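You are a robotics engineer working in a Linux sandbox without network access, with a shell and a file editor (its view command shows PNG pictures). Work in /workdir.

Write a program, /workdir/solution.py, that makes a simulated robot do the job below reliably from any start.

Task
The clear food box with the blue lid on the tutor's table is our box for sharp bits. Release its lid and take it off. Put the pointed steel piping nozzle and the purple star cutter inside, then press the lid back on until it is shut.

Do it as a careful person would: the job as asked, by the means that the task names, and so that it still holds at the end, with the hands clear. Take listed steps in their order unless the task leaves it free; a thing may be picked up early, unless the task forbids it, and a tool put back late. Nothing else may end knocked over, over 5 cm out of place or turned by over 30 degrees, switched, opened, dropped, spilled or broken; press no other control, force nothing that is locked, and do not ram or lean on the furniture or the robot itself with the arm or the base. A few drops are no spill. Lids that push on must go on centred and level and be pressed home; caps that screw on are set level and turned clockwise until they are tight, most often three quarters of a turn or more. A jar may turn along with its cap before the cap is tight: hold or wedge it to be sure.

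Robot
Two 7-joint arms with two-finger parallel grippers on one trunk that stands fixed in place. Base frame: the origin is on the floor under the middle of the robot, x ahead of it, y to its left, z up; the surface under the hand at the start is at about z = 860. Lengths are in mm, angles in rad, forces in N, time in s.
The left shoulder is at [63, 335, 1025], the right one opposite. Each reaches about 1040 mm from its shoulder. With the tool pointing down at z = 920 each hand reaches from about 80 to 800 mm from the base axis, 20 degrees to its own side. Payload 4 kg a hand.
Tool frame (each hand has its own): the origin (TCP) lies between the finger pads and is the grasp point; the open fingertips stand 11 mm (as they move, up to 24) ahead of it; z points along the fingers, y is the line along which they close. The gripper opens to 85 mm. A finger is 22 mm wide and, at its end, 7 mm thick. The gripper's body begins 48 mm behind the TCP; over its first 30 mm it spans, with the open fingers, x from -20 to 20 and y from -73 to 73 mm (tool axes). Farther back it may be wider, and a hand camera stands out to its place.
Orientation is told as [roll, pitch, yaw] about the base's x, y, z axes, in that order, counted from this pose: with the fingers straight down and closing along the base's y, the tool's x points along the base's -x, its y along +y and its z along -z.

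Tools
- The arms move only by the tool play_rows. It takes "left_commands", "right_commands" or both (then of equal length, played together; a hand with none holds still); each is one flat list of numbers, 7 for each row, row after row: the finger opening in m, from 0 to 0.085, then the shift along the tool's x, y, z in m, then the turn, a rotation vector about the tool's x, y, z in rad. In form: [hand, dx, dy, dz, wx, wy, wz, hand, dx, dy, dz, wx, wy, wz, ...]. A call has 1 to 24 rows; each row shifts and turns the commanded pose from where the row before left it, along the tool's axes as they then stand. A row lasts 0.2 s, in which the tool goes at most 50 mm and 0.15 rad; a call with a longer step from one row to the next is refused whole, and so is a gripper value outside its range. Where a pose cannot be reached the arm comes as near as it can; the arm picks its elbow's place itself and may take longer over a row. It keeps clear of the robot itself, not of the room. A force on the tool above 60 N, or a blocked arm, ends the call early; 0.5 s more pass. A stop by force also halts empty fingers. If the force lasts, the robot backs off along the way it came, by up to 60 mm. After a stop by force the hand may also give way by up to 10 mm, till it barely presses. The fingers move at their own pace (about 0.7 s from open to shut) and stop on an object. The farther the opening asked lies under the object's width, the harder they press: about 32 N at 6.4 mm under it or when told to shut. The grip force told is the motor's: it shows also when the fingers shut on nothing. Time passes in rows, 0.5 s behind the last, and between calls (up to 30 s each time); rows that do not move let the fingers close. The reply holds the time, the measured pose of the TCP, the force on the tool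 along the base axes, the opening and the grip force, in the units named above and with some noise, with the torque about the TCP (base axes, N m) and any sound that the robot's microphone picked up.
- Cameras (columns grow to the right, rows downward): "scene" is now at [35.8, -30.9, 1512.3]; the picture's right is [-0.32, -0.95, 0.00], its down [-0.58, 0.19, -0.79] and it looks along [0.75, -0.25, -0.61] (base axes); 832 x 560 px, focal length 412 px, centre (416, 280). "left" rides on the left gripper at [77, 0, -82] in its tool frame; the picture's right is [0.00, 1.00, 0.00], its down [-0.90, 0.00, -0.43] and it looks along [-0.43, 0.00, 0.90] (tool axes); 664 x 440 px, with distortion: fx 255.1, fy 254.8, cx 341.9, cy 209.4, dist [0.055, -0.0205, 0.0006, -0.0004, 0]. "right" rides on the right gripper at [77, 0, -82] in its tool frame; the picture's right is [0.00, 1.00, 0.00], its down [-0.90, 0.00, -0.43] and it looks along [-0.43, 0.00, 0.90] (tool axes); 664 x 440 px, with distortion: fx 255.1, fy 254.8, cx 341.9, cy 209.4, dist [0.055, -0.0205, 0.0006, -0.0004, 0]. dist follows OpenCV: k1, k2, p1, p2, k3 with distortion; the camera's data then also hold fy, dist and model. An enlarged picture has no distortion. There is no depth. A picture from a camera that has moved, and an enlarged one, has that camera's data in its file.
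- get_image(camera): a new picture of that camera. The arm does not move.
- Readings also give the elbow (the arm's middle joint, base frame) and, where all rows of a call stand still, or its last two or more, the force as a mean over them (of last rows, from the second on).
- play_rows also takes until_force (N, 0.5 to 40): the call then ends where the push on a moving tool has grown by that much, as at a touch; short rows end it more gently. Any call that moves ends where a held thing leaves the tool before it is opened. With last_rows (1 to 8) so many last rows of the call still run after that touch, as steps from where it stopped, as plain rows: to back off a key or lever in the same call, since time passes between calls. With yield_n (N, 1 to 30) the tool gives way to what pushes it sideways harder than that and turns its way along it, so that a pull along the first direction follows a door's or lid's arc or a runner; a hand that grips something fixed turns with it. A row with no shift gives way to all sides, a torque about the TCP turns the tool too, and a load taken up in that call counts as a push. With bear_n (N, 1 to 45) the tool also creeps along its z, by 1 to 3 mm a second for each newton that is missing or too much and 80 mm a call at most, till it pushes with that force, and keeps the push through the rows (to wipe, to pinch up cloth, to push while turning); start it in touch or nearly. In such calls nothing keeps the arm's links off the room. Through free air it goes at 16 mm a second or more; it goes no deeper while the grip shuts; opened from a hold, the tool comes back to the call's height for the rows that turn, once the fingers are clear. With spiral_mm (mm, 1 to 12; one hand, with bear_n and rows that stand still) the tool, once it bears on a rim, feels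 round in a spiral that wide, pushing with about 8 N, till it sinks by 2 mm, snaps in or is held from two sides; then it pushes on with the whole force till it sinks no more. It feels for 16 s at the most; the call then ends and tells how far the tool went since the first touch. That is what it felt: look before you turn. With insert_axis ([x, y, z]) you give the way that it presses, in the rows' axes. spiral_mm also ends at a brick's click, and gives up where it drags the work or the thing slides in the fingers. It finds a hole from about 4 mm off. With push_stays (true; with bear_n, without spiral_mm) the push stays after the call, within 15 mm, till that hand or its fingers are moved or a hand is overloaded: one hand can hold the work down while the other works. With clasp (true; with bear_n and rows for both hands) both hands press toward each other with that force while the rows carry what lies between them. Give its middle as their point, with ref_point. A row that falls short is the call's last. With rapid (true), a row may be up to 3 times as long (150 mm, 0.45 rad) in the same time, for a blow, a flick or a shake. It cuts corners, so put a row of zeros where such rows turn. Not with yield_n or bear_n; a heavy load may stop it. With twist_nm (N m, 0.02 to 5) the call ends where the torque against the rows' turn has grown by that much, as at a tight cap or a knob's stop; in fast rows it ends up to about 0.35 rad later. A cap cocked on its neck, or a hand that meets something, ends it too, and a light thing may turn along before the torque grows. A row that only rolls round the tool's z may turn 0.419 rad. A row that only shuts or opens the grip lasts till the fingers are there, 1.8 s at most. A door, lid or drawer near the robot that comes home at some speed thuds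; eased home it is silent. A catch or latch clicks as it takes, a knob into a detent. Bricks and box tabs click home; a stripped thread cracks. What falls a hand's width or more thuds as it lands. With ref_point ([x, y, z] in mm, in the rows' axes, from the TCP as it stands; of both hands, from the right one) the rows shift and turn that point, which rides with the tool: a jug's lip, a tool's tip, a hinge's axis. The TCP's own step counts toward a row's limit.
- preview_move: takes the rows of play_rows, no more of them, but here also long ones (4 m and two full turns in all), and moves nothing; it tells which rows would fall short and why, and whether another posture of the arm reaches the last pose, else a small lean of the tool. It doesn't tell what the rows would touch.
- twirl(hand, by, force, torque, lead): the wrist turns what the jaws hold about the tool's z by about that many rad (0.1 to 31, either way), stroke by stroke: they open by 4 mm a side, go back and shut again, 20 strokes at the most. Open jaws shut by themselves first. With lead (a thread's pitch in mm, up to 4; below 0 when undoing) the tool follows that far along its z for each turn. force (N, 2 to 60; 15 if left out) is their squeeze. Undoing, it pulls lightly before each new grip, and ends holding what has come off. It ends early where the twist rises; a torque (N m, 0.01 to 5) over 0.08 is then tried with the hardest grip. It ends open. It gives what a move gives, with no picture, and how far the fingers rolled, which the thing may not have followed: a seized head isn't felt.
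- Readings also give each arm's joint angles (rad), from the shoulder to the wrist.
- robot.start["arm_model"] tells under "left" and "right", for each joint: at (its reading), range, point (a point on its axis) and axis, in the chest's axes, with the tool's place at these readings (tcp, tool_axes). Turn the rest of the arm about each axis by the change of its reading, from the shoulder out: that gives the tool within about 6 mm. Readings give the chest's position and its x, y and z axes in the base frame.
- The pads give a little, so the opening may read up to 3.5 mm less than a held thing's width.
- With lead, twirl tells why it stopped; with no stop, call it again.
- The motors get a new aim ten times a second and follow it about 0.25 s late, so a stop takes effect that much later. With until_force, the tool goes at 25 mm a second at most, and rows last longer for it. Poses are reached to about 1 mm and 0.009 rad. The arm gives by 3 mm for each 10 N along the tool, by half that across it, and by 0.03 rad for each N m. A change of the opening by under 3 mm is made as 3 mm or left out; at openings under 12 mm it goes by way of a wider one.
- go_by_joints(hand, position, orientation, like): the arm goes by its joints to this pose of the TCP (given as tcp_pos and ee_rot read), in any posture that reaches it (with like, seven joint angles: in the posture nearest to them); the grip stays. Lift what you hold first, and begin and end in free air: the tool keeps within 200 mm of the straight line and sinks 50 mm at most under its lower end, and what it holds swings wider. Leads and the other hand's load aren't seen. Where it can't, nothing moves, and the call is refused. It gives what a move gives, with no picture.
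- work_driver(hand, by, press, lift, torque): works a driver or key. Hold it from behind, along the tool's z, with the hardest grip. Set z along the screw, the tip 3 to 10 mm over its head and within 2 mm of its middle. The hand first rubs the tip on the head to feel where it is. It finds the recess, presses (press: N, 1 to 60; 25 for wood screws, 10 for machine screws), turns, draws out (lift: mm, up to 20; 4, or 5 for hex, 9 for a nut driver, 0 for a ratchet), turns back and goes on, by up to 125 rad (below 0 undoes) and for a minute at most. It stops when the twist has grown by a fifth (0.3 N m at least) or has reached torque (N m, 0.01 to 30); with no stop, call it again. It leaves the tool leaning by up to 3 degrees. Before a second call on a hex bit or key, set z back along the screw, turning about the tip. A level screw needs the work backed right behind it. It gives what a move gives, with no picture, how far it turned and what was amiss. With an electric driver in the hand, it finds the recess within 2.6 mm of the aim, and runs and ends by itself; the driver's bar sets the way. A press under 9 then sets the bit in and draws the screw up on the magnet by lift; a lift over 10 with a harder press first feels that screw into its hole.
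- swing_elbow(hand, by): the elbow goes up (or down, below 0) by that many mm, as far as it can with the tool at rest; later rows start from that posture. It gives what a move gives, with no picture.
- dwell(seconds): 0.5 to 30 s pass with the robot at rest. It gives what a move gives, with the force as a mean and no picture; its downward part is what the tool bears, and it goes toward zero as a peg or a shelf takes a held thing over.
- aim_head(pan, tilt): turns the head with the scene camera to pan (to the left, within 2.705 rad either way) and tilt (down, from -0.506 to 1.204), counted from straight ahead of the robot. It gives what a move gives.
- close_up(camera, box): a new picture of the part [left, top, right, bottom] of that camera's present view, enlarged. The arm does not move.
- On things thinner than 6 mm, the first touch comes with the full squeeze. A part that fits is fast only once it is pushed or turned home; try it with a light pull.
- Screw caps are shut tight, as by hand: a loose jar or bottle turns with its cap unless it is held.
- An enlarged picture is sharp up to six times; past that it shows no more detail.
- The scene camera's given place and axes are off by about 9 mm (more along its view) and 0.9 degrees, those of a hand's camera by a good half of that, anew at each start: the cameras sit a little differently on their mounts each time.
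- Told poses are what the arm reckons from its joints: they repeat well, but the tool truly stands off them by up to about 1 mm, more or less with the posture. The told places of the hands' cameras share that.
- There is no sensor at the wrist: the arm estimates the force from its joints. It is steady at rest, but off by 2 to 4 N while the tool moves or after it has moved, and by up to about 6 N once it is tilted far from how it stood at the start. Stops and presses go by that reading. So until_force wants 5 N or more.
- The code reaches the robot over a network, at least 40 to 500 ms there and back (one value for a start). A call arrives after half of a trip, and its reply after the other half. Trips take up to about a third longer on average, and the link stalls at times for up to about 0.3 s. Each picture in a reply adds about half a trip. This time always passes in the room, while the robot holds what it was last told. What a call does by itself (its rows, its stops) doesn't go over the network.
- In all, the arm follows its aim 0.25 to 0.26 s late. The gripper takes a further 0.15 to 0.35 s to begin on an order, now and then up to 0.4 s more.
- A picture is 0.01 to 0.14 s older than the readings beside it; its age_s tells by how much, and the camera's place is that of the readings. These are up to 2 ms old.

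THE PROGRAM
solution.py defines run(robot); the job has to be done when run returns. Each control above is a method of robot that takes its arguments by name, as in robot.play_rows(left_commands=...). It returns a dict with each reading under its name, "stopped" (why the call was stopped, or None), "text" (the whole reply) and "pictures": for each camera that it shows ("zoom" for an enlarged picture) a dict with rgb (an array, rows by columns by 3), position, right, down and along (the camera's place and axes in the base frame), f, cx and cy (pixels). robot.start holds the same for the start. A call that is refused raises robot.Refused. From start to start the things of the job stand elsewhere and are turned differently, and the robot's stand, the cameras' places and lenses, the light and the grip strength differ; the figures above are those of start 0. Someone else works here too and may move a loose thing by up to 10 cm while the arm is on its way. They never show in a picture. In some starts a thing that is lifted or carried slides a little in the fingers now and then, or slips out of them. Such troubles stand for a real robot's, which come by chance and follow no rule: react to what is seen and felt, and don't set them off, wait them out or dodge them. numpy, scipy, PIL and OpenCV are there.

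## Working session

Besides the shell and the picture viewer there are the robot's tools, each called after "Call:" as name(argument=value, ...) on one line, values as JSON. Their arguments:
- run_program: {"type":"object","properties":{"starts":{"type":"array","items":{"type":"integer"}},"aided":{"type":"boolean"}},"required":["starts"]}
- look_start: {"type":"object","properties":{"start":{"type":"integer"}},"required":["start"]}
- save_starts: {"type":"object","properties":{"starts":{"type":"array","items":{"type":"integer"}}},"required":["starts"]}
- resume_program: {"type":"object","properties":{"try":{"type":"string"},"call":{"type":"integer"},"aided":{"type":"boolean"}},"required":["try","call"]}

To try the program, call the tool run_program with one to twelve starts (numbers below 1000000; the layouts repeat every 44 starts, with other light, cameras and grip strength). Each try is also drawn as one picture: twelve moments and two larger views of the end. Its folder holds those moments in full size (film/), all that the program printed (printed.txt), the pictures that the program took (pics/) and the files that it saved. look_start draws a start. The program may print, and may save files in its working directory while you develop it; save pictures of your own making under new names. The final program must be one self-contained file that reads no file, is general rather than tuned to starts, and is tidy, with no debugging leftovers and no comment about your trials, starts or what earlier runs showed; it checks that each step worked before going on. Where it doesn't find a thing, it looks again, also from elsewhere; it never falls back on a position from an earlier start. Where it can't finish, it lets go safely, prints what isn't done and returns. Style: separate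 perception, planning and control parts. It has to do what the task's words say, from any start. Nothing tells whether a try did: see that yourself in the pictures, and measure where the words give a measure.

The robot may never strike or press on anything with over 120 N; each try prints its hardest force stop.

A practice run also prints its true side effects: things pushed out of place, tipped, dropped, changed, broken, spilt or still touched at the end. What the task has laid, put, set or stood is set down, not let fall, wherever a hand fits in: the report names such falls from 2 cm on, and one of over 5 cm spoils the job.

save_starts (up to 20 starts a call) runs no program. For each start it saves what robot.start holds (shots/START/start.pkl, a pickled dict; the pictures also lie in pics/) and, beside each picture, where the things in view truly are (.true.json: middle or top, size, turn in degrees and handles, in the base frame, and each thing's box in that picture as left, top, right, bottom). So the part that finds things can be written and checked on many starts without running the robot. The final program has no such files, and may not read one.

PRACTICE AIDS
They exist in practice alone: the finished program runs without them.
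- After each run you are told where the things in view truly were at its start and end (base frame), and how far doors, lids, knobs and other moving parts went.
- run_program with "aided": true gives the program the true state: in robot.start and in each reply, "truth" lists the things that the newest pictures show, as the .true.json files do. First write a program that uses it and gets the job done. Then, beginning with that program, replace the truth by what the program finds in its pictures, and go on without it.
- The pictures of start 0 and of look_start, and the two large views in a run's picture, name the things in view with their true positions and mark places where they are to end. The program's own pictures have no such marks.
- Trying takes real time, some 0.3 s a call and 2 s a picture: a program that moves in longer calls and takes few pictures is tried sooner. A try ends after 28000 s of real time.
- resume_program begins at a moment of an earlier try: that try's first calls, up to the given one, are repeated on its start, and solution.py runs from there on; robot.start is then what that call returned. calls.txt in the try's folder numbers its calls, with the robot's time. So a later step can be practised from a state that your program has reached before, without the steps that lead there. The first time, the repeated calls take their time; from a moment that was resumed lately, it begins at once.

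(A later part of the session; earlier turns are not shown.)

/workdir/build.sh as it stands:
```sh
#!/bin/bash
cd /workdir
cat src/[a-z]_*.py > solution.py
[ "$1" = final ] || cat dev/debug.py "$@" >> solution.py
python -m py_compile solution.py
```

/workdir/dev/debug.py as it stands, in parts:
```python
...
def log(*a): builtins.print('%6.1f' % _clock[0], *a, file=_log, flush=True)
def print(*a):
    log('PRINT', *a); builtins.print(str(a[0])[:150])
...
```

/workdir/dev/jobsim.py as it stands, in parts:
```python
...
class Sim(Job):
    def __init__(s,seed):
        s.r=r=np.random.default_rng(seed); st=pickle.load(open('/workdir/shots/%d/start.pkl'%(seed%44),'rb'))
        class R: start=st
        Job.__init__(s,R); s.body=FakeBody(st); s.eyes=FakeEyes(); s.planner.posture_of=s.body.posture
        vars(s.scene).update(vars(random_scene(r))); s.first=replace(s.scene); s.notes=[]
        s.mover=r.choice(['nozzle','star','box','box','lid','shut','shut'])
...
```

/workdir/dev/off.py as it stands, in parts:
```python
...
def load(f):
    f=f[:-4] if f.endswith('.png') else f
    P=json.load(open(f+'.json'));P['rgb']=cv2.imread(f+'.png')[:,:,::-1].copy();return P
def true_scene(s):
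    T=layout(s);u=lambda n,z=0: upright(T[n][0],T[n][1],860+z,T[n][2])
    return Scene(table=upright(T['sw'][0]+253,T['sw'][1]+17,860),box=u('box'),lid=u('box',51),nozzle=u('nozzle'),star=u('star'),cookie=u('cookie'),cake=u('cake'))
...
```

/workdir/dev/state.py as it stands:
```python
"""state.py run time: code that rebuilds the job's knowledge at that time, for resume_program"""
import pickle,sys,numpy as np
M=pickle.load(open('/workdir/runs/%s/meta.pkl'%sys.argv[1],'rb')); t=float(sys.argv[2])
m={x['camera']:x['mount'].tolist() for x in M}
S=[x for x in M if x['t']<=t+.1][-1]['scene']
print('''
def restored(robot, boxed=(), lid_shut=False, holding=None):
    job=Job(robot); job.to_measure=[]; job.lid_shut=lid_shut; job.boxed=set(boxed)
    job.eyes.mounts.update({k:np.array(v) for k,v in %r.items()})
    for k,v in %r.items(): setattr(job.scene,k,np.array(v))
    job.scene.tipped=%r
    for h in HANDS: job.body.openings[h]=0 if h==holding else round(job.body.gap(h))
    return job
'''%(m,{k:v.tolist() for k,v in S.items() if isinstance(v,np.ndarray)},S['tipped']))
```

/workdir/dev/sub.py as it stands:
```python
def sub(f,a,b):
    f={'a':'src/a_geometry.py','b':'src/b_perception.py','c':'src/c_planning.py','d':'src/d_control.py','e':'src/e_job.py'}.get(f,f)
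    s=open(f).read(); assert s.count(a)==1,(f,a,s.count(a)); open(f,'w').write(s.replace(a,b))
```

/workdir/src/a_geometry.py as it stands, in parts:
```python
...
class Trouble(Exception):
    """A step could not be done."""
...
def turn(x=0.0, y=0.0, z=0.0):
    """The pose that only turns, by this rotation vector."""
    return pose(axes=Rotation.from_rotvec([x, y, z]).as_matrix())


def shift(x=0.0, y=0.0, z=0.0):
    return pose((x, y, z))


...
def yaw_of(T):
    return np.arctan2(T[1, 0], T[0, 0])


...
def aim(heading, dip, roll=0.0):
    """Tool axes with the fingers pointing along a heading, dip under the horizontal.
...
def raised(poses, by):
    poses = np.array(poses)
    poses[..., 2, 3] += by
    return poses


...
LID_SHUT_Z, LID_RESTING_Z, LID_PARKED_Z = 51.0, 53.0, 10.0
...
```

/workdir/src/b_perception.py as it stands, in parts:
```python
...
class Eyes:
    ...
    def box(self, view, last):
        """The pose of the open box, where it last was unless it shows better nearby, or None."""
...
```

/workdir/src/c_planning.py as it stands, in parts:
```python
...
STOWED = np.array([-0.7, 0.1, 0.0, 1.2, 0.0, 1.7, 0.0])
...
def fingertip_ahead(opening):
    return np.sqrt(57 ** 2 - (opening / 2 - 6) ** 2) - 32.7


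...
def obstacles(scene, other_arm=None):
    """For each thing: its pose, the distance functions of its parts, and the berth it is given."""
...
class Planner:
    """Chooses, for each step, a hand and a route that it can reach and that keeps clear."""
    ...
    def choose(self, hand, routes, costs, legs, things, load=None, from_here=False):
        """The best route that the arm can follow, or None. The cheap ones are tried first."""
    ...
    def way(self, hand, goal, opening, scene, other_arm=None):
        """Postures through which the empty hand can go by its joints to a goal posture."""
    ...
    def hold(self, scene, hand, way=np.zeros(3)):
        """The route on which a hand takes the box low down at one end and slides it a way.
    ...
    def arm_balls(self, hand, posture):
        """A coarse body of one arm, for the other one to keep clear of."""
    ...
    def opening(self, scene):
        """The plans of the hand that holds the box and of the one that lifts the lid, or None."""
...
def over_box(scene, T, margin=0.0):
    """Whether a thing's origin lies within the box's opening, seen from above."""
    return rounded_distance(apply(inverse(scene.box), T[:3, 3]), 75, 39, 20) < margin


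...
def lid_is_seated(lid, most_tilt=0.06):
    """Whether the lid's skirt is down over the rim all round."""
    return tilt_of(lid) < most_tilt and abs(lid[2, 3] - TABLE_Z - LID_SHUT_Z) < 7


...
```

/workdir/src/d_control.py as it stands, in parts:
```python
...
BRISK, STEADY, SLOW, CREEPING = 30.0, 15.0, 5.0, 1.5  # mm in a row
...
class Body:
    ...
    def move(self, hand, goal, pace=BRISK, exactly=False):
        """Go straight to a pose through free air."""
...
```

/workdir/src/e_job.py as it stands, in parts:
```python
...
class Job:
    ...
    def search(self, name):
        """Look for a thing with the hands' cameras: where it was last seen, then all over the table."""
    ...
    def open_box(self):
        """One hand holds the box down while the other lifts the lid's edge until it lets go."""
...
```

```bash
cd /workdir; cat dev/off.py | head -40; cat > /tmp/e.py <<'E'
from sub import sub
sub('c','''        """The route on which a hand takes the box low down at one end and slides it a way.

        The plan's spot is where the box stands once the fingers have shut on it.
        """
        routes, costs, boxes = [], [], []
        for end, askew, dip in itertools.product((0, np.pi), np.arange(-4, 5) * 0.05, (0.45, 0.52)):
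            fingertips = scene.box @ turn(z=end) @ shift(x=-48) @ turn(z=askew)
            tool = fingertips @ shift(z=16) @ aim(0, dip) @ shift(z=-fingertip_ahead(77))
''','''        """The route on which a hand takes the box low down at one end and slides it a way.

        An askew grip bears on the box's rounded corner; it is good enough only for sliding.
        """
        routes, costs, most = [], [], 4 if way.any() else MOST
        for end, askew, dip in itertools.product((0, np.pi), np.arange(-most, most + 1) * 0.04, (0.45, 0.52)):
            fingertips = scene.box @ turn(z=end) @ shift(x=-48, z=16)
            tool = fingertips @ aim(askew, dip) @ shift(z=-fingertip_ahead(77))
''')
sub('c','''            costs.append(6 * abs(askew) + 3 * (dip - 0.45))
            boxes.append(fingertips @ shift(x=48) @ turn(z=-end))
''','''            costs.append(15 * abs(askew) + 3 * (dip - 0.45))
''')
sub('c','''        plan = self.choose(hand, np.array(routes), np.array(costs), legs, obstacles(scene))
        return plan and replace(plan, spot=boxes[plan.choice])
''','''        return self.choose(hand, np.array(routes), np.array(costs), legs, obstacles(scene))
''')
sub('c','''            if hold:
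                held = replace(scene, box=hold.spot, lid=raised(hold.spot, LID_SHUT_Z))
                pinch = self.pinch(held, lifter, self.arm_balls(holder, hold.postures[2]))
                if pinch:
                    pairs.append((hold, pinch))
''','''            pinch = hold and self.pinch(scene, lifter, self.arm_balls(holder, hold.postures[2]))
            if pinch:
                pairs.append((hold, pinch))
''')
sub('c',"LID_JAWS = 29.0\n","LID_JAWS = 29.0\nMOST = 2\n")
E
./py /tmp/e.py; ./build.sh final; cat > /tmp/t.py <<'E'
from off import *
import off, solution
import multiprocessing as mp
def one(k):
    st=pickle.load(open('/workdir/shots/%d/start.pkl'%k,'rb'))
    P=Planner(st,lambda h:STOWED.copy()); S=true_scene(k); out=[]
    for m in (0,1,2,4):
        Planner.hold.__globals__['MOST']=m
        a=P.opening(S); b=a or P.opening(replace(S,nozzle=None,star=None))
        out.append('ok' if a else 'aside' if b else 'SLIDE')
    return k,out,S.box[:2,3].round(),round(np.degrees(yaw_of(S.box)))
with mp.Pool(2) as p:
    for r in p.imap(one,range(44)):
        if set(r[1])!={'ok'}: print(r)
E
time ./py /tmp/t.py
```

```text
import sys,json,glob,pickle,time
sys.path.insert(0,'/workdir/dev')
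for _f in sorted(glob.glob('/workdir/src/[a-z]_*.py')): exec(compile(open(_f).read(),_f,'exec'))
from lay import layout
np.set_printoptions(suppress=True,precision=2,linewidth=170)
def load(f):
    f=f[:-4] if f.endswith('.png') else f
    P=json.load(open(f+'.json'));P['rgb']=cv2.imread(f+'.png')[:,:,::-1].copy();return P
def true_scene(s):
    T=layout(s);u=lambda n,z=0: upright(T[n][0],T[n][1],860+z,T[n][2])
    return Scene(table=upright(T['sw'][0]+253,T['sw'][1]+17,860),box=u('box'),lid=u('box',51),nozzle=u('nozzle'),star=u('star'),cookie=u('cookie'),cake=u('cake'))
def start_of(f): return int(f.split('_start')[1].split('/')[0].split('_')[0])
def save(name,im):
    cv2.imwrite(name,np.clip(im,0,255)[...,::-1].astype('u1') if im.ndim==3 else np.clip(im,0,255).astype('u1'))
def overlay(s,shape,scale=1):
    im=np.clip(s.view.rgb,0,255).astype('u1');im=cv2.resize(im,None,fx=scale,fy=scale)
    pts,_=outline_samples(s.view,shape,s.pose,2.0,LID_FLAPS if shape is LID_SHAPE else ())
    for p in s.view.project(apply(s.pose,pts)): cv2.circle(im,tuple(((p+.5)*scale).round().astype(int)),1,(255,0,0),-1)
    for p in s.pixels: cv2.circle(im,tuple(((p+.5)*scale).round().astype(int)),1,(0,255,0),-1)
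    return im
def mount(*v): return nudge(np.array(v)/[1,1,1,1000,1000,1000])
(0, ['aside', 'aside', 'aside', 'aside'], array([680., -15.]), 90)
(8, ['aside', 'aside', 'aside', 'aside'], array([680., 126.]), 90)
(10, ['aside', 'aside', 'ok', 'ok'], array([630.,  33.]), 90)
(16, ['SLIDE', 'ok', 'ok', 'ok'], array([785., -20.]), 90)
(17, ['SLIDE', 'ok', 'ok', 'ok'], array([783.,  30.]), 90)
(20, ['aside', 'aside', 'aside', 'aside'], array([628., -20.]), 90)
(32, ['aside', 'aside', 'aside', 'aside'], array([680.,  27.]), 90)
(35, ['aside', 'aside', 'aside', 'aside'], array([ 630., -267.]), 90)
(41, ['aside', 'aside', 'aside', 'aside'], array([680.,  88.]), 90)
(43, ['SLIDE', 'SLIDE', 'SLIDE', 'ok'], array([818., -70.]), 90)
real	0m23.012s
user	0m42.837s
sys	0m0.331s
```

```bash
cd /workdir; cat runs/*/log.txt | grep -o "heard: [^']*" | sort | uniq -c; python - <<'E'
import glob,re,collections
C=collections.Counter()
for f in sorted(glob.glob('runs/0[3-5]*/log.txt')):
    ctx='';seq=[]
    for l in open(f):
        if '>>' in l: ctx=l.split('>>')[1].split()[0]
        for s in re.findall(r'heard: (\w+)',l):
            m=re.search(r'(play|go_b) \w (\d+) (\{.*?\})?',l)
            C[s,ctx,m and (m.group(2) if not m.group(3) else m.group(3))]+=1
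for k,v in sorted(C.items(),key=str): print(k,v)
E
```

```text
    114 heard: pop
     87 heard: snap
      9 heard: thud
('pop', 'open_box', '1') 13
('pop', 'open_box', '2') 87
('snap', 'let_go', "{'until_force': 5.0}") 1
('snap', 'press_lid', "{'until_force': 34.0}") 77
('snap', 'press_lid', "{'until_force': 5.0}") 1
('snap', 'seat_lid', '1') 1
('thud', 'put_in', '1') 5
('thud', 'put_in', '14') 1
('thud', 'put_in', '24') 1
('thud', 'search', '1') 1
('thud', 'set_aside', '1') 1
```

```bash
cd /workdir; cat > /tmp/e.py <<'E'
from sub import sub
sub('c',"LID_JAWS = 29.0\nMOST = 2\n","LID_JAWS = 29.0\n")
sub('c','''        An askew grip bears on the box's rounded corner; it is good enough only for sliding.
        """
        routes, costs, most = [], [], 4 if way.any() else MOST
''','''        A grip that is far askew bears on the box's rounded corner; it will only do for sliding.
        """
        routes, costs, most = [], [], 4 if way.any() else 2
''')
sub('e','''        self.lid_shut = True
        self.boxed = set()
        self.icing_rays = []
        self.begun = []

''','''        self.boxed = set()
        self.icing_rays = []
        self.begun = []

    @property
    def lid_shut(self):
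        """The lid starts shut; it pops whenever it lets go and snaps whenever it shuts."""
        return [sound for sound in ['snap', *self.body.sounds] if sound in ('pop', 'snap')][-1] == 'snap'

''')
sub('e','''        if self.lid_shut:
            self.open_box()
        elif over_box(scene, scene.lid) and not loose:
''','''        if self.lid_shut or loose and lid_is_seated(scene.lid):
            self.open_box()
        elif over_box(scene, scene.lid) and not loose:
''')
sub('e','''            raise Trouble('the lid has not come off')
        self.lid_shut = False
''','''            raise Trouble('the lid has not come off')
''')
sub('e','''        body.sounds.clear()
''','')
sub('e','''        for _ in range(6 if self.lid_shut else 3):
            if 'pop' not in body.sounds:
                body.move(hand, raised(body.tool(hand), 2.5), CREEPING)
        self.lid_shut &= 'pop' not in body.sounds
''','''        for _ in range(6):
            if self.lid_shut:
                body.move(hand, raised(body.tool(hand), 2.5), CREEPING)
''')
sub('e','''        self.lid_shut = 'snap' in body.sounds
''','')
E
./py /tmp/e.py; sed -i "s/job.lid_shut=lid_shut;/job.body.sounds=[] if lid_shut else ['pop'];/" dev/state.py; grep -n 'lid_shut' src/*.py dev/*.py | grep -v jobsim | cut -c1-170; sed -n '/def press_lid/,/^    # ---/p' src/e_job.py
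```

```text
src/e_job.py:24:    def lid_shut(self):
src/e_job.py:30:        return steps + ['the lid is not shut'] * (not self.lid_shut)
src/e_job.py:51:        if self.lid_shut or loose and lid_is_seated(scene.lid):
src/e_job.py:187:            covered = name == 'box' and (self.lid_shut or not lid_is_parked(scene))
src/e_job.py:221:        if name == 'lid' and (self.lid_shut or lid_is_seated(found)):
src/e_job.py:226:        if self.lid_shut:
src/e_job.py:341:            if self.lid_shut:
src/e_job.py:343:        if self.lid_shut:
src/e_job.py:515:        if not self.lid_shut:
dev/state.py:7:def restored(robot, boxed=(), lid_shut=False, holding=None):
dev/state.py:8:    job=Job(robot); job.to_measure=[]; job.body.sounds=[] if lid_shut else ['pop']; job.boxed=set(boxed)
    def press_lid(self):
        """Press the lid's middle with shut fingers until it snaps home."""
        body, scene = self.body, self.scene
        plan = self.approach('lid', lambda: self.planner.press(scene))
        if not lid_is_seated(scene.lid, 0.09):
            self.park_lid()
            return
        self.touch_lid(plan)
        body.press(plan.hand, 34.0)
        self.draw_back(plan)
        if not self.lid_shut:
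            self.open_box()

    # ---------------------------------------------------------------------------------
```

```bash
cd /workdir; ./build.sh /tmp/att.py; cat /tmp/att.py; (./py dev/jobsim.py 61 30 > /tmp/js.txt 2>&1 &)
```

```text
ATTEMPTS = 14
```

Call:
run_program(starts=[131,132,133,134,135,136,137,138,139,140,142,167], aided=true)

```text
start 131: the program ran to its end; ended at 359 s after 209 calls; force stops 0; side effects: none; picture: runs/052_start131/film.png
truly, at the start (base frame, mm): food box middle [818.0, -70.0, 890.0], turned 90.0 degrees; used piping nozzle middle [790.0, 92.0, 881.0], turned 83.0 degrees; star cookie cutter middle [821.0, -269.0, 870.0], turned -132.0 degrees; right tutor socket switch middle [322.0, 27.0, 931.0], turned to -7.0 degrees (shut -7.0, open 7.0); left tutor socket switch middle [322.0, -17.0, 931.0], turned to -7.0 degrees (shut -7.0, open 7.0); two-tier marbled cake middle [575.0, 385.0, 991.0], turned 90.0 degrees
truly, at the end (base frame, mm): food box middle [784.0, -62.0, 890.0], turned 89.0 degrees; used piping nozzle middle [798.0, -32.0, 885.0], turned 85.0 degrees; star cookie cutter middle [786.0, -81.0, 874.0], turned -103.0 degrees; two-tier marbled cake middle [575.0, 385.0, 991.0], turned 90.0 degrees
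truly, parts that move: right tutor socket switch turns from -7 (shut) to 7 (open) degrees: -7 at the start, -7 to -7 on the way, -7 at the end; left tutor socket switch turns from -7 (shut) to 7 (open) degrees: -7 at the start, -7 to -7 on the way, -7 at the end
Trouble: the left hand lost what it held.
Done: both sharp bits are in the shut box.

start 132: the program ran to its end; ended at 373 s after 219 calls; force stops 0; side effects: none; picture: runs/052_start132/film.png
truly, at the start (base frame, mm): food box middle [680.0, -15.0, 890.0], turned 90.0 degrees; used piping nozzle middle [594.0, 120.0, 881.0], turned 166.0 degrees; star cookie cutter middle [698.0, -157.0, 870.0], turned -133.0 degrees; right tutor socket switch middle [322.0, 27.0, 931.0], turned to -7.0 degrees (shut -7.0, open 7.0); plain cookie middle [460.0, -165.0, 864.0], turned 90.0 degrees; two-tier marbled cake middle [575.0, 385.0, 991.0], turned 90.0 degrees; left tutor socket switch middle [322.0, -17.0, 931.0], turned to -7.0 degrees (shut -7.0, open 7.0); lid middle [680.0, -15.0, 919.0], turned 90.0 degrees
truly, at the end (base frame, mm): food box middle [678.0, -16.0, 890.0], turned 85.0 degrees; used piping nozzle middle [683.0, 33.0, 885.0], turned 155.0 degrees; star cookie cutter middle [678.0, -31.0, 874.0], turned -105.0 degrees; two-tier marbled cake middle [575.0, 385.0, 991.0], turned 90.0 degrees
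truly, parts that move: right tutor socket switch turns from -7 (shut) to 7 (open) degrees: -7 at the start, -7 to -7 on the way, -7 at the end; left tutor socket switch turns from -7 (shut) to 7 (open) degrees: -7 at the start, -7 to -7 on the way, -7 at the end
Done: both sharp bits are in the shut box.

start 133: the program ran to its end; ended at 333 s after 195 calls; force stops 0; side effects: none; picture: runs/052_start133/film.png
truly, at the start (base frame, mm): food box middle [680.0, 37.0, 890.0], turned 90.0 degrees; used piping nozzle middle [814.0, 152.0, 881.0], turned -56.0 degrees; star cookie cutter middle [599.0, -276.0, 870.0], turned 150.0 degrees; right tutor socket switch middle [322.0, 77.0, 931.0], turned to -7.0 degrees (shut -7.0, open 7.0); left tutor socket switch middle [322.0, 33.0, 931.0], turned to -7.0 degrees (shut -7.0, open 7.0); plain cookie middle [460.0, -113.0, 864.0], turned 90.0 degrees; two-tier marbled cake middle [575.0, 435.0, 991.0], turned 90.0 degrees; lid middle [680.0, 37.0, 919.0], turned 90.0 degrees
truly, at the end (base frame, mm): food box middle [688.0, 40.0, 890.0], turned 88.0 degrees; used piping nozzle middle [686.0, -11.0, 885.0], turned -127.0 degrees; star cookie cutter middle [686.0, 47.0, 874.0], turned 136.0 degrees; two-tier marbled cake middle [575.0, 435.0, 991.0], turned 90.0 degrees
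truly, parts that move: right tutor socket switch turns from -7 (shut) to 7 (open) degrees: -7 at the start, -7 to -7 on the way, -7 at the end; left tutor socket switch turns from -7 (shut) to 7 (open) degrees: -7 at the start, -7 to -7 on the way, -7 at the end
Done: both sharp bits are in the shut box.

start 134: the program ran to its end; ended at 332 s after 198 calls; force stops 0; side effects: none; picture: runs/052_start134/film.png
truly, at the start (base frame, mm): food box middle [680.0, 108.0, 890.0], turned 90.0 degrees; used piping nozzle middle [580.0, 285.0, 881.0], turned 30.0 degrees; star cookie cutter middle [633.0, -286.0, 870.0], turned -44.0 degrees; right tutor socket switch middle [322.0, 127.0, 931.0], turned to -7.0 degrees (shut -7.0, open 7.0); left tutor socket switch middle [322.0, 83.0, 931.0], turned to -7.0 degrees (shut -7.0, open 7.0); plain cookie middle [460.0, -42.0, 864.0], turned 90.0 degrees; lid middle [680.0, 108.0, 919.0], turned 90.0 degrees; two-tier marbled cake middle [575.0, 485.0, 991.0], turned 90.0 degrees
truly, at the end (base frame, mm): food box middle [688.0, 110.0, 890.0], turned 89.0 degrees; used piping nozzle middle [689.0, 160.0, 885.0], turned 19.0 degrees; star cookie cutter middle [688.0, 103.0, 874.0], turned -66.0 degrees; two-tier marbled cake middle [575.0, 485.0, 991.0], turned 90.0 degrees
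truly, parts that move: right tutor socket switch turns from -7 (shut) to 7 (open) degrees: -7 at the start, -7 to -7 on the way, -7 at the end; left tutor socket switch turns from -7 (shut) to 7 (open) degrees: -7 at the start, -7 to -7 on the way, -7 at the end
Done: both sharp bits are in the shut box.

start 135: the program ran to its end; ended at 414 s after 194 calls; force stops 0; side effects: none; picture: runs/052_start135/film.png
truly, at the start (base frame, mm): food box middle [630.0, -152.0, 890.0], turned 90.0 degrees; used piping nozzle middle [665.0, 157.0, 881.0], turned 55.0 degrees; star cookie cutter middle [427.0, -219.0, 870.0], turned -2.0 degrees; left tutor socket switch middle [272.0, 83.0, 931.0], turned to -7.0 degrees (shut -7.0, open 7.0); right tutor socket switch middle [272.0, 127.0, 931.0], turned to -7.0 degrees (shut -7.0, open 7.0); plain cookie middle [410.0, -302.0, 864.0], turned 90.0 degrees; lid middle [630.0, -152.0, 919.0], turned 90.0 degrees
truly, at the end (base frame, mm): food box middle [638.0, -150.0, 890.0], turned 88.0 degrees; used piping nozzle middle [639.0, -97.0, 885.0], turned 104.0 degrees; star cookie cutter middle [638.0, -169.0, 874.0], turned -67.0 degrees; two-tier marbled cake middle [525.0, 485.0, 991.0], turned 90.0 degrees
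truly, parts that move: left tutor socket switch turns from -7 (shut) to 7 (open) degrees: -7 at the start, -7 to -7 on the way, -7 at the end; right tutor socket switch turns from -7 (shut) to 7 (open) degrees: -7 at the start, -7 to -7 on the way, -7 at the end
Done: both sharp bits are in the shut box.

start 136: the program ran to its end; ended at 403 s after 227 calls; force stops 0; side effects: none; picture: runs/052_start136/film.png
truly, at the start (base frame, mm): food box middle [630.0, -243.0, 890.0], turned 90.0 degrees; used piping nozzle middle [757.0, -215.0, 881.0], turned 13.0 degrees; star cookie cutter middle [537.0, -394.0, 870.0], turned 17.0 degrees; plain cookie middle [410.0, -393.0, 864.0], turned 90.0 degrees; right tutor socket switch middle [272.0, 27.0, 931.0], turned to -7.0 degrees (shut -7.0, open 7.0); left tutor socket switch middle [272.0, -17.0, 931.0], turned to -7.0 degrees (shut -7.0, open 7.0); lid middle [630.0, -243.0, 919.0], turned 90.0 degrees
truly, at the end (base frame, mm): food box middle [638.0, -243.0, 890.0], turned 89.0 degrees; used piping nozzle middle [639.0, -190.0, 885.0], turned 81.0 degrees; star cookie cutter middle [640.0, -256.0, 874.0], turned 35.0 degrees; two-tier marbled cake middle [525.0, 385.0, 991.0], turned 90.0 degrees; plain cookie middle [410.0, -393.0, 864.0], turned 90.0 degrees
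truly, parts that move: right tutor socket switch turns from -7 (shut) to 7 (open) degrees: -7 at the start, -7 to -7 on the way, -7 at the end; left tutor socket switch turns from -7 (shut) to 7 (open) degrees: -7 at the start, -7 to -7 on the way, -7 at the end
Trouble: the lid has not gone onto the box.
Done: both sharp bits are in the shut box.

start 137: the program ran to its end; ended at 420 s after 194 calls; force stops 0; side effects: none; picture: runs/052_start137/film.png
truly, at the start (base frame, mm): food box middle [711.0, -20.0, 890.0], turned 90.0 degrees; used piping nozzle middle [611.0, 54.0, 881.0], turned -143.0 degrees; star cookie cutter middle [654.0, -159.0, 870.0], turned 129.0 degrees; right tutor socket switch middle [322.0, 77.0, 931.0], turned to -7.0 degrees (shut -7.0, open 7.0); left tutor socket switch middle [322.0, 33.0, 931.0], turned to -7.0 degrees (shut -7.0, open 7.0); two-tier marbled cake middle [575.0, 435.0, 991.0], turned 90.0 degrees; plain cookie middle [491.0, -170.0, 864.0], turned 90.0 degrees; lid middle [711.0, -20.0, 919.0], turned 90.0 degrees
truly, at the end (base frame, mm): food box middle [721.0, -17.0, 890.0], turned 89.0 degrees; used piping nozzle middle [720.0, -64.0, 885.0], turned -146.0 degrees; star cookie cutter middle [728.0, -3.0, 874.0], turned 77.0 degrees; two-tier marbled cake middle [575.0, 435.0, 991.0], turned 90.0 degrees
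truly, parts that move: right tutor socket switch turns from -7 (shut) to 7 (open) degrees: -7 at the start, -7 to -7 on the way, -7 at the end; left tutor socket switch turns from -7 (shut) to 7 (open) degrees: -7 at the start, -7 to -7 on the way, -7 at the end
Done: both sharp bits are in the shut box.

start 138: the program ran to its end; ended at 362 s after 206 calls; force stops 0; side effects: none; picture: runs/052_start138/film.png
truly, at the start (base frame, mm): food box middle [630.0, 28.0, 890.0], turned 90.0 degrees; used piping nozzle middle [728.0, 204.0, 881.0], turned -17.0 degrees; star cookie cutter middle [472.0, -373.0, 870.0], turned -94.0 degrees; right tutor socket switch middle [272.0, 77.0, 931.0], turned to -7.0 degrees (shut -7.0, open 7.0); left tutor socket switch middle [272.0, 33.0, 931.0], turned to -7.0 degrees (shut -7.0, open 7.0); two-tier marbled cake middle [525.0, 435.0, 991.0], turned 90.0 degrees; lid middle [630.0, 28.0, 919.0], turned 90.0 degrees; plain cookie middle [410.0, -122.0, 864.0], turned 90.0 degrees
truly, at the end (base frame, mm): food box middle [639.0, 30.0, 890.0], turned 88.0 degrees; used piping nozzle middle [637.0, -21.0, 885.0], turned -61.0 degrees; star cookie cutter middle [634.0, 34.0, 874.0], turned -75.0 degrees; two-tier marbled cake middle [525.0, 435.0, 991.0], turned 90.0 degrees
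truly, parts that move: right tutor socket switch turns from -7 (shut) to 7 (open) degrees: -7 at the start, -7 to -7 on the way, -7 at the end; left tutor socket switch turns from -7 (shut) to 7 (open) degrees: -7 at the start, -7 to -7 on the way, -7 at the end
Done: both sharp bits are in the shut box.

start 139: the program ran to its end; ended at 363 s after 198 calls; force stops 0; side effects: none; picture: runs/052_start139/film.png
truly, at the start (base frame, mm): food box middle [663.0, 30.0, 890.0], turned 90.0 degrees; used piping nozzle middle [387.0, 168.0, 881.0], turned 98.0 degrees; star cookie cutter middle [554.0, -207.0, 870.0], turned -24.0 degrees; right tutor socket switch middle [272.0, 127.0, 931.0], turned to -7.0 degrees (shut -7.0, open 7.0); left tutor socket switch middle [272.0, 83.0, 931.0], turned to -7.0 degrees (shut -7.0, open 7.0); plain cookie middle [443.0, -120.0, 864.0], turned 90.0 degrees; lid middle [663.0, 30.0, 919.0], turned 90.0 degrees; two-tier marbled cake middle [525.0, 485.0, 991.0], turned 90.0 degrees
truly, at the end (base frame, mm): food box middle [672.0, 33.0, 890.0], turned 89.0 degrees; used piping nozzle middle [672.0, -19.0, 885.0], turned 129.0 degrees; star cookie cutter middle [675.0, 42.0, 874.0], turned 0.0 degrees; two-tier marbled cake middle [525.0, 485.0, 991.0], turned 90.0 degrees
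truly, parts that move: right tutor socket switch turns from -7 (shut) to 7 (open) degrees: -7 at the start, -7 to -7 on the way, -7 at the end; left tutor socket switch turns from -7 (shut) to 7 (open) degrees: -7 at the start, -7 to -7 on the way, -7 at the end
Done: both sharp bits are in the shut box.

start 140: the program ran to its end; ended at 438 s after 257 calls; force stops 0; side effects: none; picture: runs/052_start140/film.png
truly, at the start (base frame, mm): food box middle [680.0, 126.0, 890.0], turned 90.0 degrees; used piping nozzle middle [549.0, 104.0, 881.0], turned 86.0 degrees; star cookie cutter middle [606.0, -107.0, 870.0], turned 13.0 degrees; right tutor socket switch middle [322.0, 127.0, 931.0], turned to -7.0 degrees (shut -7.0, open 7.0); plain cookie middle [460.0, -24.0, 864.0], turned 90.0 degrees; left tutor socket switch middle [322.0, 83.0, 931.0], turned to -7.0 degrees (shut -7.0, open 7.0); two-tier marbled cake middle [575.0, 485.0, 991.0], turned 90.0 degrees; lid middle [680.0, 126.0, 919.0], turned 90.0 degrees
truly, at the end (base frame, mm): food box middle [690.0, 127.0, 890.0], turned 90.0 degrees; used piping nozzle middle [690.0, 178.0, 885.0], turned 70.0 degrees; star cookie cutter middle [692.0, 122.0, 874.0], turned 61.0 degrees; two-tier marbled cake middle [575.0, 485.0, 991.0], turned 90.0 degrees
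truly, parts that move: right tutor socket switch turns from -7 (shut) to 7 (open) degrees: -7 at the start, -7 to -7 on the way, -7 at the end; left tutor socket switch turns from -7 (shut) to 7 (open) degrees: -7 at the start, -7 to -7 on the way, -7 at the end
Trouble: the lid has not gone onto the box.
Done: both sharp bits are in the shut box.

start 142: the program ran to its end; ended at 334 s after 201 calls; force stops 0; side effects: none; picture: runs/052_start142/film.png
truly, at the start (base frame, mm): food box middle [630.0, 33.0, 890.0], turned 90.0 degrees; used piping nozzle middle [569.0, 175.0, 881.0], turned -37.0 degrees; star cookie cutter middle [590.0, -143.0, 870.0], turned 48.0 degrees; right tutor socket switch middle [272.0, 77.0, 931.0], turned to -7.0 degrees (shut -7.0, open 7.0); plain cookie middle [410.0, -117.0, 864.0], turned 90.0 degrees; left tutor socket switch middle [272.0, 33.0, 931.0], turned to -7.0 degrees (shut -7.0, open 7.0); lid middle [630.0, 33.0, 919.0], turned 90.0 degrees; two-tier marbled cake middle [525.0, 435.0, 991.0], turned 90.0 degrees
truly, at the end (base frame, mm): food box middle [641.0, 33.0, 890.0], turned 90.0 degrees; used piping nozzle middle [640.0, 86.0, 885.0], turned -47.0 degrees; star cookie cutter middle [642.0, 29.0, 874.0], turned 72.0 degrees; two-tier marbled cake middle [525.0, 435.0, 991.0], turned 90.0 degrees
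truly, parts that move: right tutor socket switch turns from -7 (shut) to 7 (open) degrees: -7 at the start, -7 to -7 on the way, -7 at the end; left tutor socket switch turns from -7 (shut) to 7 (open) degrees: -7 at the start, -7 to -7 on the way, -7 at the end
Done: both sharp bits are in the shut box.

start 167: the program ran to its end; ended at 351 s after 211 calls; force stops 0; side effects: none; picture: runs/052_start167/film.png
truly, at the start (base frame, mm): food box middle [630.0, -267.0, 890.0], turned 90.0 degrees; used piping nozzle middle [467.0, -25.0, 881.0], turned 169.0 degrees; star cookie cutter middle [668.0, -420.0, 870.0], turned -178.0 degrees; lid middle [630.0, -267.0, 919.0], turned 90.0 degrees; left tutor socket switch middle [272.0, -17.0, 931.0], turned to -7.0 degrees (shut -7.0, open 7.0); right tutor socket switch middle [272.0, 27.0, 931.0], turned to -7.0 degrees (shut -7.0, open 7.0); plain cookie middle [410.0, -417.0, 864.0], turned 90.0 degrees; two-tier marbled cake middle [525.0, 385.0, 991.0], turned 90.0 degrees
truly, at the end (base frame, mm): food box middle [639.0, -258.0, 890.0], turned 90.0 degrees; used piping nozzle middle [637.0, -309.0, 885.0], turned 159.0 degrees; star cookie cutter middle [637.0, -245.0, 874.0], turned -157.0 degrees; two-tier marbled cake middle [525.0, 385.0, 991.0], turned 90.0 degrees; plain cookie middle [410.0, -417.0, 864.0], turned 90.0 degrees
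truly, parts that move: left tutor socket switch turns from -7 (shut) to 7 (open) degrees: -7 at the start, -7 to -7 on the way, -7 at the end; right tutor socket switch turns from -7 (shut) to 7 (open) degrees: -7 at the start, -7 to -7 on the way, -7 at the end
Trouble: the right hand lost what it held.
Done: both sharp bits are in the shut box.
```

```bash
cd /workdir; for s in 136 140; do echo == $s; ./lg 052_start$s 190 | grep -B32 'has not gone' | cut -c1-190; done; for s in 131 167; do echo == $s; ./lg 052_start$s 190 | grep -B8 -A12 'lost what' | cut -c1-190; done; cat /tmp/js.txt | cut -c1-200
```

```text
== 136
 247.1    #138 play r 10 {'until_force': 5.0} [623.3, -256.5, 894.6] [0.0, 0.002, 3.138] F [-2.3, 0.3, 4.5] gap 52.4  
 248.8    #139 play r 1  [623.3, -256.7, 892.5] [0.002, -0.002, 3.137] F [-0.9, 0.2, 0.5] gap 58.7  
 253.1    #140 play r 18  [623.7, -256.5, 979.8] [0.002, -0.002, 3.137] F [-0.4, 0.2, 0.0] gap 58.7  
 253.1  =  box right (631.1 -242.1 860.0 y89.8 t0.0)  truth ([630.0, -243.0, 890.0], 90.0, 0, 253)
 253.1  =  star right (632.0 -256.1 864.0 y179.8 t0.0)  truth ([634.0, -257.0, 874.0], 35.0, 0, 253)
 258.4 >> survey #144
 258.4  =  lid scene (630.8 -35.1 870.0 y-89.8 t0.0)  truth ([632.0, -36.0, 878.0], 90.0, 0, 253)
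 258.4  =  box scene (631.1 -242.1 860.0 y89.8 t0.0)  truth ([630.0, -243.0, 890.0], 90.0, 0, 258)
 258.4 >> put_lid_on #148
 263.6    #149 play l 1  [358.3, 578.9, 1221.1] [0.0, 0.141, -2.44] F [-0.2, 0.4, -1.4] gap 84.7  
 269.5  -  plan left cost 0.5 None [0.79, 0.89, -0.5, 0.84, 0.86, 1.15, -1.01] [0.8, 0.89, -0.45, 0.83, 0.81, 1.13, -1.0]
 269.5  =  box left (630.8 -243.6 860.0 y90.1 t0.0)  truth ([630.0, -243.0, 890.0], 90.0, 0, 270)
 269.5 >> take_lid #153
 273.4    #154 play l 1  [579.1, -228.0, 1005.1] [0.004, 0.567, 2.885] F [0.5, 1.5, -1.2] gap 29.3  
 278.0  -  plan left cost 2.2 (630.8 -243.6 913.0 y-89.9 t0.0) [0.78, 0.67, -0.5, 1.96, 1.67, 1.12, -0.84] [0.79, 0.66, -0.48, 1.96, 1.67, 1.11, -0.85]
 278.0  =  lid left (633.0 -35.9 870.0 y-89.1 t0.0)  truth ([632.0, -36.0, 878.0], 90.0, 0, 278)
 281.1    #159 play l 6  [560.6, -37.2, 894.6] [-0.969, -0.002, 1.587] F [-0.4, 0.0, -1.1] gap 29.3  
 282.1    #160 play l 1  [560.0, -37.4, 895.4] [-0.971, 0.0, 1.587] F [-0.4, 0.0, -1.2] gap 29.3  
 283.6    #161 play l 4  [560.3, -37.5, 891.5] [-0.971, 0.0, 1.587] F [-0.4, 0.2, 1.2] gap 28.9  
 287.1    #162 play l 14  [579.8, -37.2, 891.9] [-0.969, 0.0, 1.585] F [-3.2, -1.6, 2.0] gap 28.9  
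 288.5    #163 play l 1  [580.5, -36.6, 889.6] [-0.978, 0.0, 1.585] F [-0.3, -0.2, -0.5] gap 20.3  
 289.8    #164 play l 3  [580.6, -36.2, 902.1] [-0.978, 0.0, 1.585] F [-1.0, -0.8, -1.8] gap 19.9  
 289.8  =  in hand [ -0.6   0.6  -7.7 -11.   -0.2   0. ] (639.7 -34.8 876.0 y-89.2 t10.5) ([640.0, -35.0, 883.0], 90.0, 12, 290)
 289.8 >> lay_lid_down left #165
 289.8  =  in hand [ -0.6   0.2  -8.3 -11.5  -0.1   0. ] (639.3 -34.8 875.3 y-89.2 t11.1) ([640.0, -35.0, 883.0], 90.0, 12, 290)
 292.7    #167 play l 5  [581.9, -36.2, 976.2] [-0.976, 0.002, 1.587] F [0.1, 0.6, -1.7] gap 17.3  
 294.6    #168 play l 6  [586.3, -6.6, 958.2] [-1.169, -0.009, 2.269] F [1.8, 0.1, -1.3] gap 17.3  
 298.1    #169 play l 13 {'until_force': 8.0} [587.8, -7.6, 904.3] [-1.176, 0.002, 2.271] F [-0.1, 0.9, 1.1] gap 17.3 STOP stopped in row 13 (left hand): the force on the tool changed by as 
 299.8    #170 play l 2 {'until_force': 8.0} [587.5, -7.3, 902.9] [-1.18, 0.002, 2.262] F [0.6, -0.2, 2.0] gap 17.7 STOP stopped in row 2 (left hand): the force on the tool changed by as muc
 300.9    #171 play l 2  [588.4, -5.1, 905.6] [-1.173, 0.002, 2.262] F [0.8, 0.8, -0.6] gap 29.3  
 303.0    #172 play l 7  [573.4, -18.6, 906.8] [-1.173, 0.003, 2.262] F [1.8, 0.9, -0.4] gap 29.3  
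 304.9    #173 play l 6  [519.7, -62.4, 936.3] [-1.171, 0.003, 2.262] F [0.6, 0.2, -0.4] gap 29.3  
 304.9 PRINT Trouble: the lid has not gone onto the box.
== 140
 278.9    #164 play l 17  [687.1, 119.6, 977.0] [-0.005, 0.25, -3.129] F [-1.5, 0.0, -4.9] gap 56.8  
 278.9  =  box left (681.4 127.2 860.0 y90.3 t0.0)  truth ([682.0, 128.0, 890.0], 90.0, 0, 279)
 278.9  =  star left (681.3 120.6 864.0 y-10.7 t0.0)  truth ([683.0, 123.0, 874.0], 61.0, 0, 279)
 285.5 >> survey #169
 285.5  =  lid scene (762.8 -213.9 870.0 y-89.6 t0.0)  truth ([761.0, -214.0, 878.0], 90.0, 0, 279)
 285.5  =  box scene (681.4 127.2 860.0 y90.3 t0.0)  truth ([682.0, 128.0, 890.0], 90.0, 0, 286)
 285.5 >> put_lid_on #173
 293.7  -  plan right cost 0.3 None [0.73, 0.81, 0.0, 0.82, 0.2, 1.14, -0.52] [0.72, 0.81, -0.02, 0.82, 0.22, 1.14, -0.52]
 293.7  =  box right (683.6 127.7 860.0 y90.3 t0.0)  truth ([682.0, 128.0, 890.0], 90.0, 0, 294)
 293.7 >> take_lid #177
 296.9    #178 play r 1  [641.9, 116.7, 1012.4] [-0.004, 0.421, -2.878] F [1.3, 1.7, 0.4] gap 29.1  
 304.0  -  plan right cost 2.6 (683.6 127.7 913.0 y-89.7 t0.0) [-0.02, 0.56, -0.5, 2.22, -0.74, -0.75, -0.99] [-0.01, 0.56, -0.48, 2.22, -0.72, -0.74, -1.0]
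 304.0  =  lid right (763.4 -214.1 870.0 y-90.4 t0.0)  truth ([761.0, -214.0, 878.0], 90.0, 0, 304)
 306.4    #183 play r 6  [691.0, -213.9, 893.7] [-0.969, 0.0, 1.566] F [0.5, 2.3, -0.7] gap 29.1  
 307.2    #184 play r 1  [690.8, -213.8, 894.7] [-0.969, 0.0, 1.557] F [-0.1, 2.4, -1.2] gap 29.1  
 308.5    #185 play r 3  [691.0, -213.1, 891.7] [-0.971, 0.0, 1.566] F [0.4, 0.3, 2.6] gap 28.8  
 311.9    #186 play r 14  [709.7, -212.9, 890.3] [-0.968, 0.0, 1.566] F [-2.3, 0.6, 5.3] gap 29.1  
 313.2    #187 play r 1  [710.3, -213.0, 888.8] [-0.967, 0.0, 1.566] F [0.5, -0.4, 1.2] gap 20.4  
 314.4    #188 play r 3  [710.4, -213.0, 901.3] [-0.967, 0.0, 1.566] F [-0.5, 0.7, 0.5] gap 20.4  
 314.4  =  in hand [2.  1.3 1.6 1.  0.5 0. ] (769.9 -215.2 883.8 y-90.3 t1.0) ([767.0, -214.0, 893.0], 90.0, 2, 314)
 316.3    #190 play r 5  [710.1, -213.4, 962.9] [-0.968, 0.0, 1.566] F [0.6, 1.3, 0.0] gap 20.4  
 321.6    #191 play r 24  [613.0, 130.4, 957.7] [-1.223, 0.01, 1.571] F [1.4, -0.5, -1.3] gap 20.4  
 321.6  =  in hand [-0.4 -1.5 -3.9 -5.8 -0.2  0. ] (674.7 128.8 951.7 y-89.9 t9.7) ([670.0, 130.0, 960.0], 90.0, 10, 322)
 321.6 >> lay_lid_down right #192
 321.6  =  in hand [ 1.6 -0.2 -2.  -4.8  0.5  0. ] (674.4 128.8 952.0 y-89.9 t9.7) ([670.0, 130.0, 960.0], 90.0, 10, 322)
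 323.2    #194 play r 1  [613.2, 130.6, 954.1] [-1.225, 0.01, 1.571] F [-0.2, -0.6, -3.1] gap 20.4  
 326.7    #195 play r 15  [664.9, -73.7, 960.2] [-1.056, 0.01, 1.571] F [-0.3, -0.2, 0.1] gap 20.4  
 329.9    #196 play r 13 {'until_force': 8.0} [666.3, -72.6, 897.5] [-1.054, 0.002, 1.569] F [0.9, 1.3, 0.2] gap 20.4  
 332.3    #197 play r 9 {'until_force': 5.0} [665.4, -73.4, 887.3] [-1.059, 0.01, 1.571] F [1.1, 1.0, 2.9] gap 20.4  
 333.7    #198 play r 2  [667.0, -73.4, 889.2] [-1.056, 0.011, 1.569] F [-0.1, 1.4, 2.5] gap 28.8  
 335.7    #199 play r 7  [646.7, -73.3, 890.8] [-1.056, 0.011, 1.571] F [2.6, -0.7, 1.1] gap 28.4  
 337.4    #200 play r 6  [581.1, -73.2, 926.6] [-1.054, 0.01, 1.571] F [0.7, 0.5, -0.9] gap 28.8  
 337.4 PRINT Trouble: the lid has not gone onto the box.
== 131
 149.8    #83 play r 1  [768.3, -131.5, 882.9] [0.005, 1.119, -1.63] F [-0.8, -1.9, 2.5] gap 85.2  
 153.1    #84 play r 13  [764.6, -188.3, 910.3] [0.005, 1.118, -1.62] F [-0.8, -0.6, 2.3] gap 85.2  
 154.5    #85 play r 4  [764.1, -207.0, 954.3] [-0.011, 1.117, -1.644] F [-0.9, -0.6, 2.8] gap 85.2  
 160.6 >> lay_lid_down left #86
 160.6  =  in hand [ 0.2 -0.8 -0.7 -2.4  0.1  0. ] (762.8 -68.2 955.4 y-91.4 t12.9) ([759.0, -67.0, 963.0], 89.0, 13, 161)
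 162.2    #88 play l 1  [702.4, -66.7, 952.7] [-1.237, 0.0, 1.546] F [-2.0, -0.4, 2.6] gap 20.4  
 164.8    #89 play l 10  [568.8, -2.8, 960.7] [-1.018, 0.002, 2.267] F [-1.6, -0.7, 3.6] gap 12.4  
 165.3    #90 play l 13 {'until_force': 8.0} [569.0, -2.8, 960.9] [-1.016, 0.002, 2.269] F [-1.2, -0.3, 3.2] gap 0.0 STOP stopped in row 1 (left hand): the held thing left the tool; the comm
 165.3 PRINT Trouble: the left hand lost what it held.
 165.3 >> let_go #90
 168.5    #91 play l 13  [526.6, -38.8, 995.1] [-1.016, 0.002, 2.269] F [-1.4, -0.7, 3.9] gap 14.8  
 169.5    #92 play l 2  [526.3, -38.8, 1025.0] [-1.014, 0.002, 2.267] F [-2.0, -1.3, 3.5] gap 14.8  
 175.8 >> survey #94
 175.8  =  lid scene (619.9 32.4 870.0 y-55.2 t0.0)  truth ([622.0, 33.0, 878.0], 125.0, 0, 170)
 175.8  =  box scene (772.8 -68.6 860.0 y88.8 t0.0)  truth ([771.0, -68.0, 890.0], 88.0, 0, 176)
 175.8  =  nozzle scene (790.5 91.6 860.0 y0.0 t0.0)  truth ([790.0, 92.0, 881.0], 83.0, 0, 176)
 175.8  =  star scene (822.2 -267.4 860.0 y11.8 t0.0)  truth ([821.0, -269.0, 870.0], -132.0, 0, 176)
 175.8 >> put_in nozzle #100
 182.5    #101 play l 1  [358.5, 579.4, 1220.8] [-0.002, 0.143, -2.443] F [-1.8, 0.1, 2.5] gap 38.0  
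 187.3  -  plan left cost 7.3 (787.4 -38.9 864.0 y-21.2 t0.0) [0.3, 0.71, -0.0, 1.09, -0.03, 0.89, 0.96] [0.3, 0.71, 0.0, 1.09, -0.02, 0.9, 0.96]
 187.3  =  nozzle left (791.0 91.0 860.0 y0.0 t0.0)  truth ([790.0, 92.0, 881.0], 83.0, 0, 187)
== 167
 164.5    #93 play r 8  [467.9, -36.3, 954.8] [0.0, 0.159, -1.393] F [-0.8, 0.7, 1.2] gap 38.3  
 164.5       icing [465.6 -25.6 883.2] 0.1
 164.5  =  nozzle right (465.6 -25.1 860.0 y0.0 t0.0)  truth ([467.0, -25.0, 881.0], 169.0, 0, 164)
 165.5    #96 play r 1  [467.7, -36.4, 956.2] [-0.002, 0.15, -1.394] F [-0.9, 0.6, 0.7] gap 38.3  
 168.3    #97 play r 11 {'until_force': 8.0} [466.1, -28.9, 905.5] [0.005, 0.148, -1.404] F [0.0, -0.5, 0.7] gap 38.3  
 169.4    #98 play r 1  [466.1, -29.0, 905.6] [0.005, 0.148, -1.404] F [0.1, -0.4, 0.6] gap 14.0  
 171.2    #99 play r 6  [466.4, -29.2, 990.5] [-0.004, 0.15, -1.396] F [-0.7, -0.2, -0.5] gap 14.0  
 172.1    #100 play r 17  [488.6, -54.5, 990.0] [0.001, 0.15, -1.417] F [-0.4, -0.8, -0.3] gap 0.0 STOP stopped in row 3 (right hand): the held thing left the tool; the commanded pose is now
 172.1 PRINT Trouble: the right hand lost what it held.
 172.1 >> let_go #100
 176.3 >> survey #101
 176.3  =  lid scene (696.5 -72.5 870.0 y-90.6 t0.0)  truth ([700.0, -71.0, 878.0], 89.0, 0, 172)
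 176.3  =  box scene (630.7 -262.0 860.0 y90.1 t0.0)  truth ([629.0, -264.0, 890.0], 89.0, 0, 176)
 176.3  =  nozzle scene (466.9 -30.6 860.0 y0.0 t0.0)  truth ([467.0, -29.0, 881.0], 169.0, 0, 176)
 176.3  =  star scene (669.2 -421.8 860.0 y38.6 t0.0)  truth ([668.0, -420.0, 870.0], -178.0, 0, 176)
 176.3 >> put_in nozzle #107
 187.4    #108 play r 1  [358.4, -579.4, 1221.0] [-0.004, 0.143, 2.443] F [0.7, 1.0, -0.8] gap 38.0  
 192.6  -  plan right cost 1.3 (630.8 -312.0 864.0 y-89.9 t0.0) [0.74, 0.58, -0.0, 1.21, 0.13, 1.44, -1.26] [0.73, 0.58, -0.02, 1.2, 0.14, 1.44, -1.27]
 192.6  =  nozzle right (466.5 -30.2 860.0 y0.0 t0.0)  truth ([467.0, -29.0, 881.0], 169.0, 0, 193)
 195.0    #113 play r 8  [464.9, -19.7, 956.4] [-0.002, 0.15, 1.74] F [0.6, -1.1, -0.3] gap 38.0  
 195.0       icing [466.1 -30.1 883.1] 0.0
61 True table [525, 0] box [691, -70] nozzle [657, 82] star [794, -61] ['[box moved [-53.  11.]]'] [] [] 10
62 True table [575, 100] box [680, -155] nozzle [751, -39] star [812, -162] ['[lid moved [14. 64.]]'] [] [] 8
63 True table [575, 50] box [628, -20] nozzle [515, 25] star [481, -273] ['[box moved [-47.  47.]]', 'slide'] ['Trouble: no hand has a free route.'] [] 46
64 True table [525, 100] box [578, 30] nozzle [412, -23] star [392, 34] ['[box moved [30. 42.]]'] [] [] 14
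65 True table [525, 100] box [663, 30] nozzle [537, -70] star [617, -260] ['[nozzle moved [31. 40.]]'] [] [] 14
66 True table [575, 100] box [680, 88] nozzle [465, 138] star [779, -333] ['[box moved [-93.  23.]]', 'slide'] ['Trouble: no hand has a free route.'] [] 12
67 True table [575, 100] box [645, 30] nozzle [446, 123] star [537, -281] ['[box moved [-25.  63.]]'] [] [] 13
68 True table [525, 50] box [630, -132] nozzle [658, 89] star [660, -372] ['[box moved [45. 75.]]'] [] [] 12
69 True table [575, 100] box [680, 108] nozzle [785, 196] star [764, -149] ['[lid moved [ -5. -53.]]', 'slide'] ['Trouble: no hand has a free route.'] [] 11
70 True table [525, 50] box [630, -178] nozzle [515, 267] star [557, -340] ['[box moved [67.  7.]]'] [] [] 11
71 True table [575, 100] box [680, 88] nozzle [454, 85] star [666, -360] ['[star moved [-47.  46.]]'] [] [] 15
72 True table [575, 100] box [680, 88] nozzle [590, 110] star [844, -110] ["set_aside['nozzle']"] [] [] 20
73 True table [525, 100] box [762, 30] nozzle [494, 327] star [369, -20] ['[box moved [ -2. -56.]]'] ['Trouble: there is no free route for the star.'] [] 9
74 True table [575, 100] box [680, 126] nozzle [647, -188] star [831, -52] ['[box moved [ 79. -18.]]'] [] [] 13
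75 True table [525, 150] box [630, 21] nozzle [786, 307] star [525, -251] ['[star moved [-42. -73.]]'] [] [] 21
76 True table [525, 150] box [662, 80] nozzle [661, 238] star [453, -180] ['[box moved [62. 23.]]'] [] [] 18
77 True table [575, 100] box [680, 108] nozzle [534, -14] star [671, -322] ['[box moved [ 69. -71.]]'] [] [] 13
78 True table [575, 50] box [680, 27] nozzle [645, 199] star [656, -268] ['[box moved [-18. -84.]]'] [] [] 22
79 True table [525, 0] box [630, -243] nozzle [757, -215] star [537, -394] ['[box moved [-68.   9.]]', "set_aside['star']"] ['Trouble: no hand has a free route.'] [] 40
80 True table [525, 0] box [630, -165] nozzle [689, -51] star [464, -431] ['[box moved [-52. -32.]]'] [] [] 41
81 True table [575, 100] box [680, 108] nozzle [580, 285] star [633, -285] [] [] [] 35
82 True table [525, 100] box [630, -139] nozzle [473, 325] star [768, -283] ['[box moved [ 55. -16.]]'] [] [] 30
83 True table [575, 50] box [680, 27] nozzle [554, 6] star [658, -310] ["set_aside['nozzle']", '[box moved [ 54. -45.]]'] [] [] 27
84 True table [525, 50] box [630, -178] nozzle [688, 224] star [479, -77] ['[box moved [-24.  63.]]'] [] [] 29
85 True table [525, 100] box [630, -139] nozzle [572, 61] star [704, -280] ['[nozzle moved [33. 69.]]'] [] [] 35
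86 True table [525, 50] box [717, -20] nozzle [454, 154] star [601, -185] ['[lid moved [-56.  38.]]'] [] [] 24
87 True table [575, 50] box [680, -162] nozzle [505, 12] star [488, -202] ['[box moved [ 45. -22.]]'] [] [] 23
88 True table [525, 100] box [578, 30] nozzle [664, 172] star [409, -304] ['[star moved [14. 51.]]'] [] [] 58
89 True table [525, 50] box [630, 26] nozzle [681, -230] star [751, -102] ['[lid moved [ 49. -38.]]'] [] [] 64
90 True table [525, 50] box [630, -178] nozzle [595, -20] star [410, -135] ['[box moved [62. 68.]]'] [] [] 63
```

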